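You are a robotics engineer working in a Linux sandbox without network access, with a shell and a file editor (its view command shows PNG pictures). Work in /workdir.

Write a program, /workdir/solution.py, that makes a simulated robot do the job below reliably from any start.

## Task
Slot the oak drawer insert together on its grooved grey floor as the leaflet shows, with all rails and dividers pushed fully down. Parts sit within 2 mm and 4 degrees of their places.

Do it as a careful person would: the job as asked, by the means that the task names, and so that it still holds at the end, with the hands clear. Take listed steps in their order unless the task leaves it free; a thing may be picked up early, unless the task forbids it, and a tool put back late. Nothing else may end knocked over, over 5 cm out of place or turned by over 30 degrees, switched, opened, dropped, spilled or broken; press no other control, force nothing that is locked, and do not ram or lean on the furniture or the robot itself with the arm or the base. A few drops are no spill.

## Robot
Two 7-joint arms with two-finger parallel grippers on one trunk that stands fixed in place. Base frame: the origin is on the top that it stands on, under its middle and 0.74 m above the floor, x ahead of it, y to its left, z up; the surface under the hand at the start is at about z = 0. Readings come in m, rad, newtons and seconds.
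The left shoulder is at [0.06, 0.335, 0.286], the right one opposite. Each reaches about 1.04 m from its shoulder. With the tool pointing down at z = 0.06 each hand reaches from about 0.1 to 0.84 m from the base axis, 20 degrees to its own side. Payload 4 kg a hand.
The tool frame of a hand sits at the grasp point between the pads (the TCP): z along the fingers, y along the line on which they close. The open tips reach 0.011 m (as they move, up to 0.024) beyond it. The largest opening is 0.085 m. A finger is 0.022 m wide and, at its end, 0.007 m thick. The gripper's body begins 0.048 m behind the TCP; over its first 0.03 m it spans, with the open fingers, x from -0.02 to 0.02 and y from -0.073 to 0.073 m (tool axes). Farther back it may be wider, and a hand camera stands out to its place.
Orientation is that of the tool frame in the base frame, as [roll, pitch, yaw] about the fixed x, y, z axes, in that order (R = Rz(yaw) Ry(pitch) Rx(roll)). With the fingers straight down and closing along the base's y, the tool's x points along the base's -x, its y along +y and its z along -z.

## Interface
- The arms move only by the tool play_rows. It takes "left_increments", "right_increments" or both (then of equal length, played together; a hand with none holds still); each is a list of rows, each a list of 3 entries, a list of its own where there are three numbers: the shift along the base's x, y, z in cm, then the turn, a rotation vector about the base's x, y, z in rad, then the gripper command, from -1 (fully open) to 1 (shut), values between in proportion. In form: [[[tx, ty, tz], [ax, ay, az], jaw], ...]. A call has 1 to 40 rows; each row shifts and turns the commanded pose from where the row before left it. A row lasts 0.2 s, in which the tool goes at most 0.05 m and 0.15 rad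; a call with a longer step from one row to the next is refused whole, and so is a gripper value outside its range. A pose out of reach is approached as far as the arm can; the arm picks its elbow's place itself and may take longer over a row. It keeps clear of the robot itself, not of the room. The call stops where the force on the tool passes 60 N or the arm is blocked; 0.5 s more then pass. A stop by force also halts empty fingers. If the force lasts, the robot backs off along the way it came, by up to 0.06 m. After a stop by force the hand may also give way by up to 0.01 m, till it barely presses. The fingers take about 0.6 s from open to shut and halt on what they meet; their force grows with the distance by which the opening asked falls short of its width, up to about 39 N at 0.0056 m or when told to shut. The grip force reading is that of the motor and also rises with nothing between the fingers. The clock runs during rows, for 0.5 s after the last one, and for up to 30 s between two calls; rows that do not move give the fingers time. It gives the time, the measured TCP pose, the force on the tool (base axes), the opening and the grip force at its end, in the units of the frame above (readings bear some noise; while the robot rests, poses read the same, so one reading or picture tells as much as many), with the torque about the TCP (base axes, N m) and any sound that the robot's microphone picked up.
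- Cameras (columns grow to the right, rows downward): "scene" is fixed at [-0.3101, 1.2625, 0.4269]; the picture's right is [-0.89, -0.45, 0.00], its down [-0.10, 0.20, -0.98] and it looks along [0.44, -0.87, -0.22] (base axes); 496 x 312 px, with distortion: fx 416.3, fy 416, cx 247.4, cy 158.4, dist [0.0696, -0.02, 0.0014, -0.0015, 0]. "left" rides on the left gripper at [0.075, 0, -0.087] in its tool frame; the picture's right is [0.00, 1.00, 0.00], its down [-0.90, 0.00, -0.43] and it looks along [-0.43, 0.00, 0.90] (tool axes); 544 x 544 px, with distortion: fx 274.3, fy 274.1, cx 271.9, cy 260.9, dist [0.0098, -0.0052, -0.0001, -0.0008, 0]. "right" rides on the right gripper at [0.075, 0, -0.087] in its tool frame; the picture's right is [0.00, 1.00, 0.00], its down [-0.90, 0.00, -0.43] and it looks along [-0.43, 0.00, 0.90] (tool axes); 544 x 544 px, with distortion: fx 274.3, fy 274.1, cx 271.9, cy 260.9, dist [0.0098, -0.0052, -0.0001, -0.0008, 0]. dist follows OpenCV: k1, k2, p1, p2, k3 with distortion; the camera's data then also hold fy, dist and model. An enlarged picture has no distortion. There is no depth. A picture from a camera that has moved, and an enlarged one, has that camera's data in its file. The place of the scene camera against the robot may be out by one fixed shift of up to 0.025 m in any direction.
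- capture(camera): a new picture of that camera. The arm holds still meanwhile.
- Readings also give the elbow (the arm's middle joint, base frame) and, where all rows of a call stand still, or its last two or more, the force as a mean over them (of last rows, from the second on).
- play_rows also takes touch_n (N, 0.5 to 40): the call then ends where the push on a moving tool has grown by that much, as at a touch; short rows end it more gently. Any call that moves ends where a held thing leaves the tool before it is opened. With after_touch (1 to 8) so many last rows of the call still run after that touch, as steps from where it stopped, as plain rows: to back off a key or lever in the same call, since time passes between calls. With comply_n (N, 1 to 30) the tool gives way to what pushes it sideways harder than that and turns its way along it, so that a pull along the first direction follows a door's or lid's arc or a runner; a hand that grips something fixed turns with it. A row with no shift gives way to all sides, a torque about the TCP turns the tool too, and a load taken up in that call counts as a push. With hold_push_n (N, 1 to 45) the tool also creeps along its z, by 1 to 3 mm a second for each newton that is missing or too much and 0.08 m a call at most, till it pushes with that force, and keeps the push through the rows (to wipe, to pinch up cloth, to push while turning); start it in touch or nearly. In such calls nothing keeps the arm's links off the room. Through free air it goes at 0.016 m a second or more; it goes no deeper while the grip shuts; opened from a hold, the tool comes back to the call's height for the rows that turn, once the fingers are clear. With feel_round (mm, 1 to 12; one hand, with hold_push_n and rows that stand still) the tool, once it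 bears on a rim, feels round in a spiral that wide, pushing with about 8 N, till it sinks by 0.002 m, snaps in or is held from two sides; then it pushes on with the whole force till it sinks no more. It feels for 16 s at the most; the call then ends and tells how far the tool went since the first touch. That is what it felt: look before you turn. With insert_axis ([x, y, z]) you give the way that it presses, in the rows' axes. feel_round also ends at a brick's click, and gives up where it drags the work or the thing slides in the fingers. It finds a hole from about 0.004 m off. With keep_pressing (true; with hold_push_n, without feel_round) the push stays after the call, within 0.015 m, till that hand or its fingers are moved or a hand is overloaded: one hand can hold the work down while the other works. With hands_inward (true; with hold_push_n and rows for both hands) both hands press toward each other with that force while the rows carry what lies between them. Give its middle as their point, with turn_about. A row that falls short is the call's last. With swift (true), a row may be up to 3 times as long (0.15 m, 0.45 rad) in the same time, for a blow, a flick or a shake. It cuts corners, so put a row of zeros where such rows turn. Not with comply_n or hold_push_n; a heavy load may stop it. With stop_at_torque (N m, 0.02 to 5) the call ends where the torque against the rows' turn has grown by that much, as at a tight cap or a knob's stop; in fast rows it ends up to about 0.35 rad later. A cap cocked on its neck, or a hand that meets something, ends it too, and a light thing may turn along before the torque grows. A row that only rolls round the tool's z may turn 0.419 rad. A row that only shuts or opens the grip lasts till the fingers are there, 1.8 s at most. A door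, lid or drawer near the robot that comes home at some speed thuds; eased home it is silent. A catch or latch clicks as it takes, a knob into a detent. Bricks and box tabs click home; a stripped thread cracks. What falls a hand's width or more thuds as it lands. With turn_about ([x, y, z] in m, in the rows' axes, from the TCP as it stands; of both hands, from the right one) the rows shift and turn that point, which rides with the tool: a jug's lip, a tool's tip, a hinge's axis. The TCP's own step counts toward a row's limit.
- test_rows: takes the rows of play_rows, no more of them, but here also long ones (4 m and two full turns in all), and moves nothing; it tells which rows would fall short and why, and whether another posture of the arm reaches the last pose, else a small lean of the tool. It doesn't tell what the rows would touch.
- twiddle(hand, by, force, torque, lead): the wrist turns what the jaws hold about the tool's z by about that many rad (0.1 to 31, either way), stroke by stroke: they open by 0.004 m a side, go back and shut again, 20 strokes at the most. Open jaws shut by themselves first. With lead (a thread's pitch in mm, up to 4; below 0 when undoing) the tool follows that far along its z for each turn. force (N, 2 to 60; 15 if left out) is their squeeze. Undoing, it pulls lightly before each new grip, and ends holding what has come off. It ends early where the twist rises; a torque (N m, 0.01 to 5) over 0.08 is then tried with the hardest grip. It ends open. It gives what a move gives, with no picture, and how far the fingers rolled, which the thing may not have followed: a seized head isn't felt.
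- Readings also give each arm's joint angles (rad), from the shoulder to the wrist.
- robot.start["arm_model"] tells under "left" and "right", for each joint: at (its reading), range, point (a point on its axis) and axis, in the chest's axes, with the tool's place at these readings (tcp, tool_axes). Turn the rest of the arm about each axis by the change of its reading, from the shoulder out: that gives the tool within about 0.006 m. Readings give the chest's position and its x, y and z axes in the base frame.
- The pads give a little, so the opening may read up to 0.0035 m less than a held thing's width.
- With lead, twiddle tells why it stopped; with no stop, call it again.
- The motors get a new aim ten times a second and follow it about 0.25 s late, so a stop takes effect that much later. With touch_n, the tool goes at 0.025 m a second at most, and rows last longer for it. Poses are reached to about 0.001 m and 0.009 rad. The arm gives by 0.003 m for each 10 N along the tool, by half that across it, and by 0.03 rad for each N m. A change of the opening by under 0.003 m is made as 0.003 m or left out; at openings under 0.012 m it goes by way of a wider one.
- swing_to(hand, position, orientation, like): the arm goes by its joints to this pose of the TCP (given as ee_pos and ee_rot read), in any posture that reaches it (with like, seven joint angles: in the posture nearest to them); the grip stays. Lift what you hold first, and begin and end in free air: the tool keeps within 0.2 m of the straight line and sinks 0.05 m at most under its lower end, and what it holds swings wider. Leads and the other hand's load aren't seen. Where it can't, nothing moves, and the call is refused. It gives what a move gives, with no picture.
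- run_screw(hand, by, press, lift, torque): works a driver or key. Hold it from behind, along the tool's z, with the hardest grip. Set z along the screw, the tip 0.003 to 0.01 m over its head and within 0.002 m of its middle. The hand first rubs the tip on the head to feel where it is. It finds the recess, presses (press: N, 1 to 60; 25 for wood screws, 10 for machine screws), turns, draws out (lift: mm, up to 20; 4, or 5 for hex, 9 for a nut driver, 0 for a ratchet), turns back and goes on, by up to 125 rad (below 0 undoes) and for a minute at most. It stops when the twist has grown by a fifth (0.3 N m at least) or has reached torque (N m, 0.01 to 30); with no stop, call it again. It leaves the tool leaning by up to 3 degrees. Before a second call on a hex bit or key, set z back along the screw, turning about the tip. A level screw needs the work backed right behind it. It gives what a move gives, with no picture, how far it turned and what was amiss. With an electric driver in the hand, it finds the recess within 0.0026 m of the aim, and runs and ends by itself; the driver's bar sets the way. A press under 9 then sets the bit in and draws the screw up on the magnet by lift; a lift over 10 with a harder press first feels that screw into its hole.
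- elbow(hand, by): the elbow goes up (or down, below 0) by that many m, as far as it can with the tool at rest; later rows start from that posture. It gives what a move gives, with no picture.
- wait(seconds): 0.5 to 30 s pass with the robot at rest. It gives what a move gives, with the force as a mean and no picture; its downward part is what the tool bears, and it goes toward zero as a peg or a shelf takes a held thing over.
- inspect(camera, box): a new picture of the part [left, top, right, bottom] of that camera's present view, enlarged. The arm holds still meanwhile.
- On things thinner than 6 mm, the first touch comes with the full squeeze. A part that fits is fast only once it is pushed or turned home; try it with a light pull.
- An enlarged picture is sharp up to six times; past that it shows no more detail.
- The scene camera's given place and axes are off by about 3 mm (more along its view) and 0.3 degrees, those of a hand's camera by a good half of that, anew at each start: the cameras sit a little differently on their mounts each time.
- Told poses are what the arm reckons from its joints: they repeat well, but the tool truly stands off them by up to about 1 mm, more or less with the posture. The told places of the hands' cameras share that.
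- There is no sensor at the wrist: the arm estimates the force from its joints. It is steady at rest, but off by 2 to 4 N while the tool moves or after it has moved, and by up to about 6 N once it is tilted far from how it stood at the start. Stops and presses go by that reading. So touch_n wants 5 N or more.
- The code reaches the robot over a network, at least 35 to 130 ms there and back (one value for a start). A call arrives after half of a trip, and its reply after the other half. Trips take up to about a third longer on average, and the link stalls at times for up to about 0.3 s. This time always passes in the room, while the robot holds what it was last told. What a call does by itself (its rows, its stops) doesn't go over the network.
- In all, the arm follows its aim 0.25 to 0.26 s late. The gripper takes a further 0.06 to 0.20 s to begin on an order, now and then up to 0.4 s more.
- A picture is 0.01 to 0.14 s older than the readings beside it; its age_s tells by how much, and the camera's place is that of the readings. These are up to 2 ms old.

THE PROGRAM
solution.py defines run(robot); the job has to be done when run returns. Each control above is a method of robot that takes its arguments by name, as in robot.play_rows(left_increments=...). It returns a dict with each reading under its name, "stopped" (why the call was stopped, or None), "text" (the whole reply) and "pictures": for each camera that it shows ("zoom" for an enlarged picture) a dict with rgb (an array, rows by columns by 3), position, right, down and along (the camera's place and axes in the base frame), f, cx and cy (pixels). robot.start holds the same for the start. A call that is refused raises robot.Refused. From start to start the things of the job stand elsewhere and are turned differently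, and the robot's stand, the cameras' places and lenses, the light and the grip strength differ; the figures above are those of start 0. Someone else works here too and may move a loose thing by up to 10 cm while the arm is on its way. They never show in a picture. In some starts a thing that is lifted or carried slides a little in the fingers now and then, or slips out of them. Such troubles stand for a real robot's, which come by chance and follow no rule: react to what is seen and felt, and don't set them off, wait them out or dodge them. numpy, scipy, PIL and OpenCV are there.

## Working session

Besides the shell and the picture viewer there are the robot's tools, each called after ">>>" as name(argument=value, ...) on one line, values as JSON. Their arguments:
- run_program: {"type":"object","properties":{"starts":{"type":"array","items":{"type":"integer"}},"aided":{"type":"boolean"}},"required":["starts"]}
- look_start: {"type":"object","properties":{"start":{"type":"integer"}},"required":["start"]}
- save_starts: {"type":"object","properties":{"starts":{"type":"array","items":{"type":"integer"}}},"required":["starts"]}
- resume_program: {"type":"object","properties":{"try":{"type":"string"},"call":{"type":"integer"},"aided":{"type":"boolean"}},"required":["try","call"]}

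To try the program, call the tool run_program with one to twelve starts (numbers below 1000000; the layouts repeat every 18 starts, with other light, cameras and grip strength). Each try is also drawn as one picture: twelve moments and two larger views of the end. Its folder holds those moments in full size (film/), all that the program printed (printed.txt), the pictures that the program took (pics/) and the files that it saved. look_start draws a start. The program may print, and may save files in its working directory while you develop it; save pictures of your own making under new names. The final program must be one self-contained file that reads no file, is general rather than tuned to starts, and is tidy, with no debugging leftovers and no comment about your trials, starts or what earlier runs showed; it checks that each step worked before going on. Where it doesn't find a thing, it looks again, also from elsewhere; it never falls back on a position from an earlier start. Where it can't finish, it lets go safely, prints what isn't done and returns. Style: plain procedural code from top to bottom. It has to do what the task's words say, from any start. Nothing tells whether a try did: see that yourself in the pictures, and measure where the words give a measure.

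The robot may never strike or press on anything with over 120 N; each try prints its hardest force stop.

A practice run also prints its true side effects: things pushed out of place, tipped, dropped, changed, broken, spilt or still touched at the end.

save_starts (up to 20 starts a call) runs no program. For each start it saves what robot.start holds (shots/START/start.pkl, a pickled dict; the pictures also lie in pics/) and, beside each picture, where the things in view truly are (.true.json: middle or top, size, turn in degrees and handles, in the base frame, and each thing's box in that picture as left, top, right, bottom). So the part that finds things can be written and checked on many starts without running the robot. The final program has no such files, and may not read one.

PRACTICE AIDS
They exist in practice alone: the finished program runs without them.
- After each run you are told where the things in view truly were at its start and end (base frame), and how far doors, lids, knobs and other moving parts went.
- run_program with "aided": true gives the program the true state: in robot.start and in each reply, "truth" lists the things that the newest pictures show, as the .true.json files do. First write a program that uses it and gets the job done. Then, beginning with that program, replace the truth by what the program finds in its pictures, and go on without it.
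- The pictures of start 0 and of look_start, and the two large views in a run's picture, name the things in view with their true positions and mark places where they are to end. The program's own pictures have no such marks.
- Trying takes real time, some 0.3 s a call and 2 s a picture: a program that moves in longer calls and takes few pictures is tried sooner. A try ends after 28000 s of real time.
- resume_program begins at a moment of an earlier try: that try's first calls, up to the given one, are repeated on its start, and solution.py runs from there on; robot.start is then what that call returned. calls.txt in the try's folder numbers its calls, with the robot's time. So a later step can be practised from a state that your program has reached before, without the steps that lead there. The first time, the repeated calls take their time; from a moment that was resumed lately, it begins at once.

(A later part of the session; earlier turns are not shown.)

```bash
cd /workdir && wc -l src/*.py
```

```text
   15 src/00_head.py
   49 src/10_geom.py
   75 src/20_arm.py
  158 src/30_shapes.py
  126 src/40_view.py
   79 src/45_fit.py
  261 src/50_find.py
   79 src/55_insert.py
  191 src/60_move.py
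  128 src/65_survey.py
  190 src/70_plan.py
  157 src/80_work.py
   95 src/90_run.py
 1603 total
```

```bash
cd /workdir && cat src/00_head.py src/10_geom.py src/20_arm.py src/30_shapes.py
```

```text
"""Slots the oak drawer insert together on its grooved floor, in the leaflet's order.

Lengths are in metres. A pose is a 4 x 4 matrix in the base frame. A part's own
frame has x along its length, y through its thickness and z toward its top edge.
"""
import functools
import itertools

import cv2
import numpy as np
from scipy.spatial.transform import Rotation

HANDS = ("left", "right")
OTHER = {"left": "right", "right": "left"}
X, Y, Z = np.eye(3)


# ---------------------------------------------------------------- poses

def pose(position=(0, 0, 0), turn=(0, 0, 0)):
    """A pose from a position and a rotation vector or matrix."""
    turn = np.asarray(turn, float)
    out = np.eye(4)
    out[:3, :3] = turn if turn.ndim == 2 else cv2.Rodrigues(turn)[0]
    out[:3, 3] = position
    return out


def inverse(frame):
    return pose(-frame[:3, :3].T @ frame[:3, 3], frame[:3, :3].T)


def carry(frame, points):
    return points @ frame[:3, :3].T + frame[:3, 3]


def raised(frame, height):
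    return pose(Z * height) @ frame


def backed(tool, distance):
    return tool @ pose(-Z * distance)


def levelled(frame, height):
    return pose([*frame[:2, 3], height], np.arctan2(frame[1, 0], frame[0, 0]) * Z)


def unit(vectors):
    return vectors / np.maximum(np.linalg.norm(vectors, axis=-1, keepdims=True), 1e-12)


def turn_between(start, end):
    return Rotation.from_matrix(end[:3, :3] @ start[:3, :3].T).as_rotvec()


def apart(first, second):
    """Distance and angle between two poses."""
    return (np.linalg.norm(first[:3, 3] - second[:3, 3]),
            np.linalg.norm(turn_between(first, second)))


def wrapped(angle):
    return (angle + np.pi) % (2 * np.pi) - np.pi


# ---------------------------------------------------------------- arm kinematics

def chain(arm, joints):
    """Tool poses, joint points and joint axes for rows of joint angles."""
    count = len(joints)
    turn = np.tile(np.eye(3), (count, 1, 1))
    shift = np.zeros((count, 3))
    points, axes = [], []
    for k in range(7):
        points.append(turn @ arm["point"][k] + shift)
        axes.append(turn @ arm["axis"][k])
        step = Rotation.from_rotvec(np.outer(joints[:, k] - arm["at"][k], arm["axis"][k]))
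        turn = turn @ step.as_matrix()
        shift = points[-1] - turn @ arm["point"][k]
    tools = np.tile(np.eye(4), (count, 1, 1))
    tools[:, :3, :3] = turn @ arm["tool"][:3, :3]
    tools[:, :3, 3] = turn @ arm["tool"][:3, 3] + shift
    return tools, np.stack(points, 1), np.stack(axes, 1)


def read_arm(start, hand):
    """The arm's model in the base frame, restated with all joints at zero."""
    told = start["arm_model"][hand]
    chest = pose(start["chest position"], np.array(start["chest axes"]).T)
    arm = {"at": np.array(told["at"]), "point": carry(chest, np.array(told["point"])),
           "axis": unit(np.array(told["axis"])) @ chest[:3, :3].T,
           "tool": chest @ pose(told["tcp"], Rotation.from_matrix(
               np.array(told["tool_axes"]).T).as_matrix())}
    tools, points, axes = chain(arm, np.zeros((1, 7)))
    return {"at": np.zeros(7), "point": points[0], "axis": axes[0], "tool": tools[0],
            "range": np.array(told["range"])}


def settle_joints(arm, tools, joints, weights, rounds=8):
    """Moves joint angles until they give the tool poses; also tells which did."""
    for _ in range(rounds):
        now, points, axes = chain(arm, joints)
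        twist = Rotation.from_matrix(tools[:, :3, :3] @ now[:, :3, :3].transpose(0, 2, 1))
        miss = np.hstack([tools[:, :3, 3] - now[:, :3, 3], 0.3 * twist.as_rotvec()])
        rates = np.concatenate([np.cross(axes, now[:, None, :3, 3] - points), 0.3 * axes], 2)
        rates = rates * weights[:, None]
        gram = rates.transpose(0, 2, 1) @ rates + 1e-5 * np.eye(6)
        step = (rates @ np.linalg.solve(gram, miss[..., None]))[..., 0] * weights
        joints = joints + np.clip(step, -0.3, 0.3)
    return joints, np.linalg.norm(miss, axis=1) < 0.001


def joint_room(arm, joints):
    """How far the joints stay from their stops and from a stretched elbow or wrist, in rad."""
    room = np.minimum(joints - arm["range"][:, 0], arm["range"][:, 1] - joints)
    return np.minimum(room.min(1), np.minimum(joints[:, 3] - 0.35, joints[:, 5] - 0.15))


def postures(arm, tools):
    """Elbow-up joint angles for tool poses, with their room (below 0: out of reach)."""
    tools = np.asarray(tools)
    point, axis = arm["point"], arm["axis"]
    upper, fore = point[3, 2] - point[1, 2], point[5, 2] - point[3, 2]
    wrist = tools[:, :3, 3] - tools[:, :3, 2] * (arm["tool"][2, 3] - point[5, 2]) - point[1]
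    span = np.clip(np.linalg.norm(wrist, axis=1), 0.15, upper + fore - 0.002)
    joints = np.zeros((len(tools), 7))
    joints[:, 0] = np.arctan2(wrist[:, 1], wrist[:, 0]) * np.sign(axis[0, 2])
    joints[:, 1] = (np.arctan2(np.hypot(wrist[:, 0], wrist[:, 1]), wrist[:, 2])
                    - np.arccos((upper ** 2 + span ** 2 - fore ** 2) / (2 * upper * span)))
    joints[:, 3] = np.arccos((span ** 2 - upper ** 2 - fore ** 2) / (2 * upper * fore))
    home = arm["tool"][:3, :3]
    rest = home @ chain(arm, joints)[0][:, :3, :3].transpose(0, 2, 1) @ tools[:, :3, :3] @ home.T
    joints[:, 4] = np.arctan2(rest[:, 1, 2], rest[:, 0, 2]) * np.sign(axis[4, 2])
    joints[:, 5] = np.arccos(np.clip(rest[:, 2, 2], -1, 1))
    joints[:, 6] = np.arctan2(rest[:, 2, 1], -rest[:, 2, 0]) * np.sign(axis[6, 2])
    joints, met = settle_joints(arm, tools, joints, np.array([1, 1, 0, 1, 1, 1, 1.0]))
    joints = wrapped(joints)
    return joints, np.where(met, joint_room(arm, joints), -1.0)


# ---------------------------------------------------------------- shapes

def inside(boxes, points):
    points = points[..., None, :]
    return ((points > boxes[:, 0]) & (points < boxes[:, 1])).all(-1).any(-1)


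def box_distance(boxes, points):
    """Distance from each point to the nearest box, below 0 within one."""
    beyond = np.maximum(boxes[:, 0] - points[..., None, :], points[..., None, :] - boxes[:, 1])
    outer = np.sqrt((np.maximum(beyond, 0) ** 2).sum(-1))
    return (outer + np.minimum(beyond.max(-1), 0)).min(-1)


def edges_of(boxes, step):
    """Short pieces of all edges of a solid, each with the normals of its two faces."""
    ticks = [np.unique(boxes[..., axis].round(6)) for axis in range(3)]
    signs = np.array([[1, 1], [1, -1], [-1, 1], [-1, -1]])
    found = {key: [] for key in ("point", "along", "faces", "convex", "length")}
    for axis in range(3):
        order = np.roll([0, 1, 2], -axis)
        along, across = np.eye(3)[axis], np.eye(3)[order[1:]]
        cuts = np.unique(np.concatenate(
            [np.linspace(low, high, max(1, round((high - low) / step)) + 1)
             for low, high in zip(ticks[axis], ticks[axis][1:])]))
        piece, first, second = (grid.ravel() for grid in np.meshgrid(
            np.arange(len(cuts) - 1), ticks[order[1]], ticks[order[2]]))
        points = np.outer((cuts[piece] + cuts[piece + 1]) / 2, along) + np.c_[first, second] @ across
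        solid = inside(boxes, points[:, None] + 1e-5 * signs @ across)
        keep = solid.sum(1) % 2 == 1
        found["point"].append(points[keep])
        found["along"].append(np.tile(along, (keep.sum(), 1)))
        found["faces"].append(-(solid[keep] @ signs)[..., None] * across)
        found["convex"].append(solid[keep].sum(1) == 1)
        found["length"].append(np.diff(cuts)[piece[keep]])
    return {key: np.concatenate(values) for key, values in found.items()}


def shape_of(spans, step=6):
    """A solid from boxes given as (x from, x to, y from, y to, z from, z to) in mm."""
    boxes = np.array(spans, float).reshape(-1, 3, 2).transpose(0, 2, 1) / 1000
    bounds = np.array([boxes[:, 0].min(0), boxes[:, 1].max(0)])
    return {"boxes": boxes, "bounds": bounds, "half": (bounds[1] - bounds[0]) / 2,
            "fine": edges_of(boxes, step / 1000), "coarse": edges_of(boxes, 2.5 * step / 1000)}


def strip(length, height, notches):
    """A 12 mm strip with notches (middle, width, depth); a depth below 0 cuts from beneath."""
    spans, done, top = [], -length / 2, height / 2
    for middle, width, depth in sorted(notches):
        spans.append((done, middle - width / 2, -6, 6, -top, top))
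        done = middle + width / 2
        spans.append((done - width, done, -6, 6, -top - min(depth, 0), top - max(depth, 0)))
    spans.append((done, length / 2, -6, 6, -top, top))
    return shape_of([span for span in spans if span[1] - span[0] > 0.01])


def grooved_floor():
    walls = [-150] + [x + side * 6.6 for x in GROOVES for side in (-1, 1)] + [150]
    lands = [(low, high, -106.7, 106.7, 2, 6) for low, high in zip(walls[::2], walls[1::2])]
    return shape_of([(-150, 150, -112, 112, -6, 2), (-150, 150, -112, -106.7, 2, 6),
                     (-150, 150, 106.7, 112, 2, 6)] + lands, 8)


def rack(slots):
    lugs = [(x - 12, x + 12, y + side - 3, y + side + 3, 9, 17)
            for x, y in slots for side in (-10, 10)]
    return shape_of([(-160, 160, -105, 105, 0, 9)] + lugs, 10)


GROOVES = (-125, 35, 125)
SHAPES = {
    "cross rail": strip(212, 49, [(x, 13, 23) for x in (-90, -30, 30, 90)]),
    "long rail": strip(296, 45, [(x, 13, -23) for x in GROOVES]
                       + [(x, 13, 14.4) for x in (-70, -20, 80)]),
    "divider": strip(72, 45, [(x, 12.6, -31) for x in (-29.7, 29.7)]),
    "floor": grooved_floor(),
    "long rack": rack(itertools.product((-100, 100), (-75, -25, 25, 75))),
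    "cross rack": rack([(-116, -75)] + list(itertools.product((-116, -15, 105), (-25, 25, 75)))),
    "leaflet": shape_of([(-210, 210, 0, 3, 0, 297)], 10),
    "stand": shape_of([(-225, 225, 3, 200, -100, 300)], 40),
    "wall": shape_of([(-500, 500, 190, 300, 0, 440)], 100),
    "trunk": shape_of([(-60, 50, -50, 50, 0, 300), (10, 110, 285, 385, 0, 330),
                       (10, 110, -385, -285, 0, 330)], 40),
}
PARTS = ("cross rail", "long rail", "divider")
LEAFLET_LEAN = 0.49

MOUNT_GIVE = np.array([0.0015] * 3 + [0.003] * 3)
VIEW_GIVE = np.array([0.0005] * 3 + [0.002] * 3)
FREE = np.array([0.01] * 3 + [0.2] * 3)
LEVEL = np.array([0.01, 0.01, 0.0001, 0.0003, 0.0003, 0.1])
STANDING = np.array([0.01, 0.004, 0.002, 0.01, 0.02, 0.02])


def thing_of(kind, frame):
    give = FREE if kind in PARTS else STANDING if kind == "leaflet" else LEVEL
    return {"kind": kind, "shape": SHAPES[kind], "frame": frame, "give": give}


def without(things, *others):
    return [thing for thing in things if all(thing is not other for other in others)]


def gap_to(thing, points):
    return box_distance(thing["shape"]["boxes"], carry(inverse(thing["frame"]), points))


def outline(thing):
    return carry(thing["frame"], thing["shape"]["fine"]["point"])


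def overlap(first, second):
    """Whether two things claim the same room."""
    for one, other in ((first, second), (second, first)):
        edges = one["shape"]["fine"]
        core = carry(one["frame"], edges["point"] - 0.003 * edges["faces"].sum(1))
        if np.mean(gap_to(other, core) < -0.001) > 0.04:
            return True
    return False


def clearance(first, second):
    """The least distance between two things, below 0 where they cut into each other."""
    least = 0.05
    for one, other in ((first, second), (second, first)):
        edges = one["shape"]["fine"]
        points = carry(inverse(other["frame"]) @ one["frame"], edges["point"][edges["convex"]])
        points = points[box_distance(other["shape"]["bounds"][None], points) < least]
        if len(points):
            least = min(least, box_distance(other["shape"]["boxes"], points).min())
    return least


def tip_of(gap):
    """How far the fingertips reach beyond the grasp point at this opening."""
    return np.sqrt(0.057 ** 2 - (gap / 2 - 0.0047) ** 2) - 0.033


@functools.cache
def hand_shape(gap_mm):
    inner, tip = gap_mm / 2, 1000 * tip_of(gap_mm / 1000)
    finger = [(-11, 11, inner, inner + thick, tip - top, tip - bottom)
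              for thick, bottom, top in ((7.5, 0, 6), (13, 6, 14), (18, 14, 24), (24, 24, 35))]
    finger += [(-18, 18, inner, inner + 33, -47, tip - 35),
               (-18, 18, min(inner - 1, 12), inner, -47, tip - 44)]
    mirrored = [(a, b, -d, -c, e, f) for a, b, c, d, e, f in finger]
    wide = 64 + inner / 4.5
    return shape_of(finger + mirrored + [
        (-20, 20, -wide, wide, -90, -47), (-45, 45, -45, 45, -350, -90),
        (-57, -45, -18, 18, -120, -82), (45, 98, -45, 45, -180, -113),
        (62, 98, -22, 22, -113, -80)], 14)


def hand_at(tool, gap):
    return {"kind": "hand", "shape": hand_shape(round(gap * 1000)), "frame": tool}
```

```bash
cd /workdir && cat src/40_view.py src/45_fit.py src/50_find.py
```

```text
# ---------------------------------------------------------------- pictures

def make_view(picture, hand, mount):
    """A picture with its camera's pose, corrected by what is known of the mount."""
    axes = Rotation.from_matrix(np.array([picture[k] for k in ("right", "down", "along")]).T)
    image = cv2.GaussianBlur(np.float32(picture["rgb"]), (0, 0), 0.8)
    slope = np.linalg.norm(image[:, 1:] - image[:, :-1], axis=2) / (image[:, 1:].mean(2) + 60)
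    return {"frame": pose(picture["position"], axes.as_matrix()) @ mount, "hand": hand,
            "f": picture["f"], "centre": np.array([picture["cx"], picture["cy"]]) - 0.5,
            "image": image, "grain": max(np.median(slope), 0.003), "blocks": []}


def pixels(view, local):
    return local[..., :2] / np.maximum(local[..., 2:], 0.02) * view["f"] + view["centre"]


def in_picture(view, spots, border=3):
    return ((spots > border) & (spots < len(view["image"]) - 1 - border)).all(-1)


def heading(local, along):
    """Direction in the picture of edges given in camera axes; its length is their foreshortening."""
    return along[..., :2] - local[..., :2] * along[..., 2:] / np.maximum(local[..., 2:], 0.02)


def rays(view, spots):
    local = np.concatenate([(spots - view["centre"]) / view["f"], np.ones_like(spots[..., :1])], -1)
    return local @ view["frame"][:3, :3].T


def on_level(view, spots, height):
    ray, eye = rays(view, spots), view["frame"][:3, 3]
    return eye + ray * ((height - eye[2]) / np.minimum(ray[..., 2], -0.05))[..., None]


def pierced(boxes, eye, points):
    """Whether the straight line from the eye to each point passes through one of the boxes."""
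    way = points - eye
    cuts = (boxes - eye) / np.where(np.abs(way) < 1e-9, 1e-9, way)[:, None, None]
    enter, leave = cuts.min(2).max(2), cuts.max(2).min(2)
    return ((enter < leave) & (enter < 1) & (leave > 0)).any(1)


def hidden(view, points, things):
    """Which points lie behind one of the things or behind the robot's hand."""
    out = np.zeros(len(points), bool)
    for thing in things + view["blocks"]:
        back, shape = inverse(thing["frame"]), thing["shape"]
        eye, local = carry(back, view["frame"][:3, 3]), carry(back, points)
        near = np.flatnonzero(~out & pierced(shape["bounds"][None], eye, local))
        if len(near):
            out[near] = pierced(shape["boxes"], eye, local[near])
    return out


def seen_edges(view, thing, others):
    """Indices of the thing's edge pieces that this view shows."""
    edges = thing["shape"]["fine"]
    points = carry(thing["frame"], edges["point"] + 0.0001 * edges["faces"].sum(1))
    local = carry(inverse(view["frame"]), points)
    index = np.flatnonzero(in_picture(view, pixels(view, local), 6) & (local[:, 2] > 0.03))
    return index[~hidden(view, points[index], [thing] + without(others, thing))]


def edge_maps(view):
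    """For each of 12 directions, how near each pixel is to an edge that runs that way."""
    if "maps" in view:
        return view["maps"]
    image = view["image"]
    light = cv2.blur(image.mean(2), (5, 5)) + 60
    u, v = np.meshgrid(np.arange(-7, 8.0), np.arange(-7, 8.0))
    angles = np.arange(12) * np.pi / 12
    power = []
    for angle in angles:
        along, across = u * np.cos(angle) + v * np.sin(angle), v * np.cos(angle) - u * np.sin(angle)
        kernel = across * np.exp(-along ** 2 / 14 - across ** 2 / 1.3)
        slope = cv2.filter2D(image, -1, kernel / (kernel * across).sum())
        power.append(np.sqrt(cv2.transform(slope * slope, np.ones((1, 3)))) / light)
    power = np.array(power)
    way, best = power.argmax(0), power.max(0)
    u, v = np.meshgrid(*[np.arange(len(image), dtype=np.float32)] * 2)
    du, dv = np.float32(-np.sin(angles))[way], np.float32(np.cos(angles))[way]
    crest = np.all([best >= cv2.remap(best, u + s * du, v + s * dv, cv2.INTER_LINEAR)
                    for s in (-1, 1)], 0)
    ridge = crest * best ** 2 / (best ** 2 + (2.5 * view["grain"]) ** 2)
    maps = []
    for k in range(12):
        layer = np.uint8(255 * ridge * np.array([1, 0.8] + [0] * 9 + [0.8])[(way - k) % 12])
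        spread = layer
        for size, share in ((3, 0.9), (5, 0.55), (7, 0.2)):
            disc = cv2.getStructuringElement(cv2.MORPH_ELLIPSE, (size, size))
            spread = np.maximum(spread, np.uint8(cv2.dilate(layer, disc) * share))
        maps.append(spread)
    view["maps"] = np.array(maps)
    return view["maps"]


def edge_evidence(view, local, along):
    """How well edge pieces (camera axes) lie on edges of the picture, and how much each counts."""
    spots, way = pixels(view, local), heading(local, along)
    layer = np.rint(np.arctan2(way[..., 1], way[..., 0]) * (12 / np.pi)).astype(np.int32) % 12
    weight = in_picture(view, spots) * np.minimum(np.hypot(way[..., 0], way[..., 1]), 1)
    spots = np.clip(spots + 0.5, 0, len(view["image"]) - 1).astype(np.int32)
    return edge_maps(view)[layer, spots[..., 1], spots[..., 0]] / np.float32(255), weight


def edge_offsets(view, spots, way, reach):
    """Distance across each edge piece to the likeliest edge in the picture, and its clearness."""
    steps = np.arange(-np.ceil(2 * reach) - 2, np.ceil(2 * reach) + 3)
    across = way[:, ::-1] * [-1, 1]
    grid = (spots[:, None, None] + steps[:, None] * across[:, None, None]
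            + np.array([-2.4, -1.2, 0, 1.2, 2.4])[:, None, None] * way[:, None, None])
    grid = np.float32(grid.reshape(len(spots), -1, 2))
    colours = cv2.remap(view["image"], grid, None, cv2.INTER_LINEAR, borderMode=cv2.BORDER_REPLICATE)
    colours = colours.reshape(len(spots), 5, -1, 3).mean(1)
    slope = np.linalg.norm(colours[:, 2:] - colours[:, :-2], axis=2) / 2
    before, here, after = slope[:, :-2], slope[:, 1:-1], slope[:, 2:]
    crest = (here > before) & (here >= after)
    place = steps[2:-2] + (after - before) / np.maximum(2 * (2 * here - before - after), 1e-6) * crest
    contrast = crest * here / (colours[:, 2:-2].mean(2) + 60) / (2.5 * view["grain"])
    clear = contrast ** 2 / (contrast ** 2 + 1)
    pick = (clear * contrast ** 0.3 * np.exp(-0.5 * (place / reach) ** 2)).argmax(1)
    rows = np.arange(len(spots))
    return place[rows, pick], clear[rows, pick], across


# ---------------------------------------------------------------- fitting shapes to pictures

def nudge(step):
    return pose(step[:3], step[3:])


def measure_edges(view, thing, index, reach):
    """Offsets (px) of the picture's edges from the thing's, with their rates of change."""
    edges = thing["shape"]["fine"]
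    relative = inverse(view["frame"]) @ thing["frame"]
    local = carry(relative, edges["point"][index])
    way = heading(local, edges["along"][index] @ relative[:3, :3].T)
    offset, clear, across = edge_offsets(view, pixels(view, local), unit(way), reach)
    pull = np.c_[across, -(across * local[:, :2]).sum(1) / local[:, 2]] * view["f"] / local[:, 2:]
    own = pull @ relative[:3, :3]
    return {"offset": offset, "clear": clear,
            "length": edges["length"][index] * np.minimum(np.linalg.norm(way, axis=1), 1),
            "thing": np.c_[own, np.cross(edges["point"][index], own)],
            "view": -np.c_[pull, np.cross(local, pull)]}


def fit(views, things, others=(), reaches=(4, 3, 2, 1.5, 1, 1), slack=None, mounts=None):
    """Moves the things until their edges lie on those in the pictures.

    A thing's "give" (m and rad, own axes) tells how far it may be from where it stands. With
    slack the cameras' poses may give as well, and with mounts the hands' mounts are learnt."""
    scene = list(things) + without(others, *things)
    gives = [thing["give"] for thing in things]
    gives += [np.full(6, 1e-7) if slack is None else slack] * len(views)
    gives += [np.full(6, 1e-7) if mounts is None else MOUNT_GIVE] * len(HANDS)
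    stiffness = 1 / np.concatenate(gives) ** 2
    moved = np.zeros(len(stiffness))
    for turn, reach in enumerate(reaches):
        if turn % 3 == 0:
            shown = [[seen_edges(view, thing, scene) for thing in things] for view in views]
        terms = []
        for (v, view), (t, thing) in itertools.product(enumerate(views), enumerate(things)):
            if len(shown[v][t]):
                found = measure_edges(view, thing, shown[v][t], reach)
                blocks = [t, len(things) + v, len(things) + len(views) + HANDS.index(view["hand"])]
                columns = (6 * np.array(blocks)[:, None] + np.arange(6)).ravel()
                terms.append((found, columns, np.c_[found["thing"], found["view"], found["view"]]))
        step = np.zeros(len(stiffness))
        for _ in range(3):
            normal, right = np.diag(stiffness), -stiffness * moved
            for found, columns, rates in terms:
                miss = (found["offset"] - rates @ step[columns]) / (0.7 * reach)
                weight = found["clear"] * found["length"] / 0.006 / reach ** 2 / (1 + miss ** 2) ** 2
                normal[np.ix_(columns, columns)] += rates.T @ (rates * weight[:, None])
                right[columns] += rates.T @ (weight * found["offset"])
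            step = np.linalg.solve(normal, right)
        moved += step
        steps = step.reshape(-1, 6)
        for thing, change in zip(things, steps):
            thing["frame"] = thing["frame"] @ nudge(change)
        for view, change in zip(views, steps[len(things):]):
            view["frame"] = view["frame"] @ nudge(change + steps[HANDS.index(view["hand"]) - 2])
    if mounts is not None:
        for hand, change in zip(HANDS, moved.reshape(-1, 6)[-2:]):
            mounts[hand] = mounts[hand] @ nudge(change)


def match(views, thing, others=()):
    """The share of the thing's visible edges that the pictures bear out, and their length.

    The share is low if either the lengthwise edges or the other ones are not borne out."""
    good, total = np.zeros(2), np.full(2, 1e-6)
    for view in views:
        index = seen_edges(view, thing, others)
        if len(index):
            found = measure_edges(view, thing, index, 1.2)
            group = np.int32(thing["shape"]["fine"]["along"][index, 0])
            hit = found["clear"] * np.exp(-0.5 * (found["offset"] / 1.2) ** 2)
            good += np.bincount(group, found["length"] * hit, 2)
            total += np.bincount(group, found["length"], 2)
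    share = good.sum() / total.sum()
    return min(share, 0.1 + ((good + 0.02 * share) / (total + 0.02)).min()), total.sum()


# ---------------------------------------------------------------- finding things

def redness(view):
    """How much redder each pixel is than most of the picture; the parts' wood is redder."""
    image = np.log(view["image"] + 25)
    red = cv2.GaussianBlur(image[..., 0] - image[..., 1], (0, 0), 0.8)
    return red - np.median(red)


def sample(image, spots):
    return cv2.remap(image, np.float32(spots), None, cv2.INTER_NEAREST)


def segments(view):
    """Straight edges of a picture as pairs of pixels."""
    if "segments" not in view:
        found = [np.zeros((0, 2, 2))]
        for layer in ((np.log(view["image"] + 25).mean(2) - 3.3) * 110, redness(view) * 500 + 110):
            lines = cv2.createLineSegmentDetector(0, 0.8, 0.6, 1.0).detect(
                np.uint8(np.clip(layer, 0, 255)))[0]
            found += [] if lines is None else [lines.reshape(-1, 2, 2)]
        ends = np.concatenate(found)
        view["segments"] = ends[np.linalg.norm(ends[:, 1] - ends[:, 0], axis=1) > 22]
    return view["segments"]


def line_frame(ends):
    along = unit(ends[1] - ends[0])
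    across = unit(np.cross(Z, along))
    return pose(ends.mean(0), np.array([along, across, np.cross(along, across)]).T)


def support(views, edges, frames):
    """For many poses of a shape, the length of edge that the pictures bear out, less the rest."""
    total = np.zeros(len(frames))
    point, along = np.float32(edges["point"]), np.float32(edges["along"])
    heights = (edges["faces"] * edges["point"][:, None]).sum(2)
    for view in views:
        relative = np.float32(inverse(view["frame"]) @ frames)
        turn, shift = relative[:, :3, :3].transpose(0, 2, 1), relative[:, None, :3, 3]
        eye = -(shift @ relative[:, :3, :3])[:, 0]
        facing = [eye @ edges["faces"][:, k].T > heights[:, k] for k in (0, 1)]
        seen = np.where(edges["convex"], facing[0] | facing[1], facing[0] & facing[1])
        evidence, weight = edge_evidence(view, point @ turn + shift, along @ turn)
        total += ((evidence - 0.35) * weight * seen) @ edges["length"]
    return total


def slid(frames, play, step=0.002):
    """The poses shifted along their line's direction by up to the play."""
    slides = np.arange(-round(play / step), round(play / step) + 1) * step
    shifts = np.tile(np.eye(4), (len(slides), 1, 1, 1))
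    shifts[:, 0, 0, 3] = slides
    return (shifts @ frames).reshape(-1, 4, 4)


def facing_views(views, points):
    return [view for view in views
            if in_picture(view, pixels(view, carry(inverse(view["frame"]), points))).any()]


def find_fixture(views, kind, known):
    """The best pose for the floor, a rack or the leaflet, tried along the longest level edges."""
    shape = SHAPES[kind]
    if kind == "leaflet":
        level = 0.003
        sides = [pose(turn=[0, 0, k * np.pi]) @ pose(turn=[-LEAFLET_LEAN, 0, 0]) for k in (0, 1)]
    else:
        level = 2 * shape["half"][2] if kind == "floor" else 0.009
        top = shape["boxes"][:, 1, 2].min() if "rack" in kind else shape["half"][2]
        sides = [pose(turn=[0, 0, flip * np.pi]) @ pose([0, shape["half"][1 - k % 2], -top],
                                                        [0, 0, k * np.pi / 2])
                 for k in range(4) for flip in (0, 1)]
    lines = np.concatenate([on_level(view, segments(view), level) for view in views])
    lines = lines[(lines[..., 0] > 0).all(1) & (np.abs(lines[..., :2]) < 0.8).all((1, 2))]
    if kind == "leaflet":
        lines = lines[np.abs(unit(lines[:, 1] - lines[:, 0])[:, 1]) > 0.8]
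    for thing in known:
        lines = lines[gap_to(thing, lines).max(1) > 0.006]
    lengths = np.linalg.norm(lines[:, 1] - lines[:, 0], axis=1)
    ranked = []
    for ends, length in zip(lines[lengths > 0.07], lengths[lengths > 0.07]):
        piece = {"point": np.outer(np.linspace(-0.45, 0.45, 10) * length, X),
                 "along": np.tile(X, (10, 1)), "faces": np.tile(Z, (10, 2, 1)),
                 "convex": np.ones(10, bool), "length": np.full(10, length / 10)}
        ranked.append((support(views, piece, line_frame(ends)[None])[0], length, line_frame(ends)))
    tried, best = [], (0.0, None)
    for _, length, frame in sorted(ranked, key=lambda entry: -entry[0]):
        back = inverse(frame)
        if any(abs(carry(back, t[:3, 3])[1]) < 0.005 and abs(t[:3, 0] @ frame[:3, 1]) < 0.04
               for t in tried):
            continue
        tried.append(frame)
        frames = frame @ slid(np.array(sides), max(shape["half"][0] - length / 2, 0) + 0.006, 0.004)
        if kind == "leaflet":
            frames = frames[frames[:, 0, 1] > 0]
        scores = support(facing_views(views, frame[None, :3, 3]), shape["coarse"], frames)
        thing = thing_of(kind, frames[scores.argmax()])
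        fit(views, [thing], known, (4, 2, 1))
        share, length = match(views, thing, known)
        if (share - 0.4) * length > best[0] and not any(overlap(thing, other) for other in known):
            best = ((share - 0.4) * length, thing)
        if len(tried) == 12:
            break
    return best[1]


def space_lines(views):
    """Wooden edges in space: those of each picture, at the heights that suit the others.

    Each comes with the view that it stems from and with some of its pixels there."""
    heights = np.arange(0.004, 0.11, 0.002)
    shares = np.linspace(0.05, 0.95, 10)
    first, last = (grid.ravel() for grid in np.meshgrid(*[np.arange(len(heights))] * 2))
    levels = np.rint(np.outer(first, 1 - shares) + np.outer(last, shares)).astype(int)
    found = []
    for view in views:
        ends = segments(view)
        spots = ends[:, :1] + shares[:, None] * (ends[:, 1:] - ends[:, :1])
        points = on_level(view, spots[:, :, None], heights)
        along = unit(points[:, -1:] - points[:, :1])
        votes, voters = np.zeros(points.shape[:3]), np.full(points.shape[:3], 1.0)
        for other in views:
            if other is not view:
                evidence, weight = edge_evidence(other, carry(inverse(other["frame"]), points),
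                                                 along @ other["frame"][:3, :3])
                votes, voters = votes + evidence * weight, voters + weight
        length = np.linalg.norm(points[:, -1, 20] - points[:, 0, 20], axis=1) / 0.9
        slope = np.abs(heights[first] - heights[last]) / length[:, None]
        scores = (votes / voters)[:, np.arange(10), levels].mean(2)
        scores -= 0.1 * slope + 0.03 * (slope > 0) + (slope > 0.8)
        wooden = sample(cv2.dilate(redness(view), np.ones((5, 5))), spots).mean(1) > 0.045
        for k in np.flatnonzero(wooden & (length > 0.025) & (length < 0.31)):
            for _ in range(2):
                pick = scores[k].argmax()
                if scores[k, pick] > 0.33:
                    line = on_level(view, ends[k], heights[[first[pick], last[pick]]])
                    found.append((scores[k, pick] * length[k] ** 0.3, line, view, spots[k]))
                scores[k, np.abs(first + last - first[pick] - last[pick]) < 8] = 0
    return [entry[1:] for entry in sorted(found, key=lambda entry: -entry[0])]


def cross_sections(views, frame, length, height):
    """The likeliest ways for a strip to lie with one of its upper edges on a line."""
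    rolls = np.arange(0, 2 * np.pi, np.pi / 30)
    frames = np.array([pose(turn=[roll, 0, 0]) @ pose([0, side * 0.006, -height / 2])
                       for side in (1, -1) for roll in rolls])
    corners = np.array([[0, y, z] for y in (-1, 1) for z in (-1, 1)])
    points = (np.outer(np.linspace(-0.4, 0.4, 6) * length, X)[:, None]
              + corners * [0, 0.006, height / 2]).reshape(-1, 3)
    edges = {"point": points, "along": np.tile(X, (24, 1)), "convex": np.ones(24, bool),
             "faces": np.tile(corners[:, None] * np.array([Y, Z]), (6, 1, 1)), "length": np.ones(24)}
    lowest = ((frame @ frames)[:, 2, :3] @ points.T).min(1) + (frame @ frames)[:, 2, 3]
    frames = frames[(frames[:, 2, 3] < 0) & (lowest > -0.006 - 0.5 * length * abs(frame[2, 0]))]
    if not len(frames):
        return []
    scores = support(views, edges, frame @ frames) + 0.5 * (np.abs(frames[:, 2, 1:3]).max(1) > 0.999)
    best = frames[scores.argmax()]
    far = np.linalg.norm(frames[:, :3, 3] - best[:3, 3], axis=1) > 0.008
    return [best] + ([frames[far][scores[far].argmax()]] if far.any() else [])


FLIPS = {"cross rail": (0, 1), "long rail": (0, 1, 2, 3), "divider": (0, 1)}
HALF_TURNS = np.array([np.diag(d + [1.0]) for d in ([1, 1, 1], [1, -1, -1], [-1, -1, 1], [-1, 1, -1])])


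def best_of(views, thing, others, frames, reaches=(2, 1.5, 1)):
    """Fits the thing from each of the poses and keeps the best fit, the first one in doubt."""
    options = [dict(thing, frame=frame) for frame in frames]
    scores = []
    for option in options:
        fit(views, [option], others, reaches)
        share, length = match(views, option, others)
        scores.append((share - 0.5) * length * (1 if scores else 1.02))
    thing["frame"] = options[int(np.argmax(scores))]["frame"]


def polish(views, thing, others):
    """Settles which way round a part lies, and how it leans where its lower edges are dim."""
    best_of(views, thing, others, [thing["frame"] @ HALF_TURNS[k] for k in FLIPS[thing["kind"]]])
    frame = thing["frame"]
    lean = np.arctan2(frame[2, 1], frame[2, 2])
    ridge = pose(Z * thing["shape"]["half"][2] * np.cos(lean))
    rolls = [np.round(lean / (np.pi / 2)) * np.pi / 2 - lean, 0, -0.07, 0.07]
    best_of(views, thing, others, [frame @ ridge @ pose(turn=roll * X) @ inverse(ridge) for roll in rolls])


def guesses_on(views, ends, kinds):
    """For each kind of part, the likeliest pose with one of its upper edges on a line."""
    frame, length, guesses = line_frame(ends), np.linalg.norm(ends[1] - ends[0]), []
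    for kind in kinds:
        half = SHAPES[kind]["half"]
        sections = cross_sections(views, frame, length, 2 * half[2])
        if length < 2 * half[0] + 0.012 and sections:
            frames = np.array([s @ HALF_TURNS[k] for s in sections for k in FLIPS[kind]])
            frames = frame @ slid(frames, max(half[0] - length / 2, 0) + 0.004, 0.003)
            scores = support(views, SHAPES[kind]["coarse"], frames)
            if scores.max() > 0.012 * len(views):
                guesses.append(thing_of(kind, frames[scores.argmax()]))
    return guesses


def claim_edges(views, thing, others):
    """Marks the pixels that the thing's edges account for."""
    edges = thing["shape"]["fine"]
    half = edges["along"] * edges["length"][:, None] / 2
    ends = carry(thing["frame"], np.stack([edges["point"] - half, edges["point"] + half], 1))
    for view in views:
        spots = pixels(view, carry(inverse(view["frame"]), ends[seen_edges(view, thing, others)]))
        cv2.polylines(view["claimed"], np.int32(spots), False, 1, 5)


def sure_of(found):
    return [thing for thing in found if thing["share"] > 0.7]


def weigh_guess(views, thing, known, found):
    """Fits a guess; gives the list of finds, with it if it is borne out and the best at its spot."""
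    others = known + sure_of(found)
    fit(views, [thing], others, (3, 2, 1.5, 1))
    thing["share"], shown = match(views, thing, others)
    thing["worth"] = (thing["share"] - 0.5) * shown
    if (thing["share"] < 0.6 or shown < 0.3 * thing["shape"]["fine"]["length"].sum()
            or outline(thing)[:, 2].min() < -0.004):
        return found
    found = sorted(found + [thing], key=lambda t: -t["worth"])
    found = [t for k, t in enumerate(found) if not any(overlap(t, other) for other in known + found[:k])]
    if any(t is thing for t in sure_of(found)):
        claim_edges(views, thing, others)
    return found


def find_parts(views, kinds, known, former):
    """Looks for a part of each of the listed kinds: where parts lay before, and then along the
    edges that nothing else explains."""
    found, tried = [], []
    for view in views:
        view["claimed"] = np.zeros(view["image"].shape[:2], np.uint8)
    for thing in known:
        claim_edges(views, thing, known)
    for part in former:
        found = weigh_guess(views, thing_of(part["kind"], part["frame"]), known, found)
    for ends, view, spots in space_lines(views):
        sure = sure_of(found)
        missing = [kind for kind in PARTS if sum(t["kind"] == kind for t in sure) < kinds.count(kind)]
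        if not missing or len(tried) > 300:
            break
        if (ends[:, 0].mean() < 0 or sample(view["claimed"], spots[None]).mean() > 0.65
                or any(gap_to(thing, ends).max() < 0.004 for thing in known + sure)
                or any(np.linalg.norm(t - e, axis=1).max() < 0.004 for t in tried for e in (ends, ends[::-1]))):
            continue
        tried.append(ends)
        for thing in guesses_on(facing_views(views, ends), ends, [kind for kind in PARTS if kind in kinds]):
            found = weigh_guess(views, thing, known, found)
    chosen = [thing for kind in PARTS for thing in [t for t in found if t["kind"] == kind][:kinds.count(kind)]]
    for thing in chosen:
        polish(views, thing, known + without(chosen, thing))
    note('tried',len(tried),[(t['kind'][0],round(float(t['share']),2),round(float(t['worth']),2)) for t in found])  # DEV
    return chosen
```

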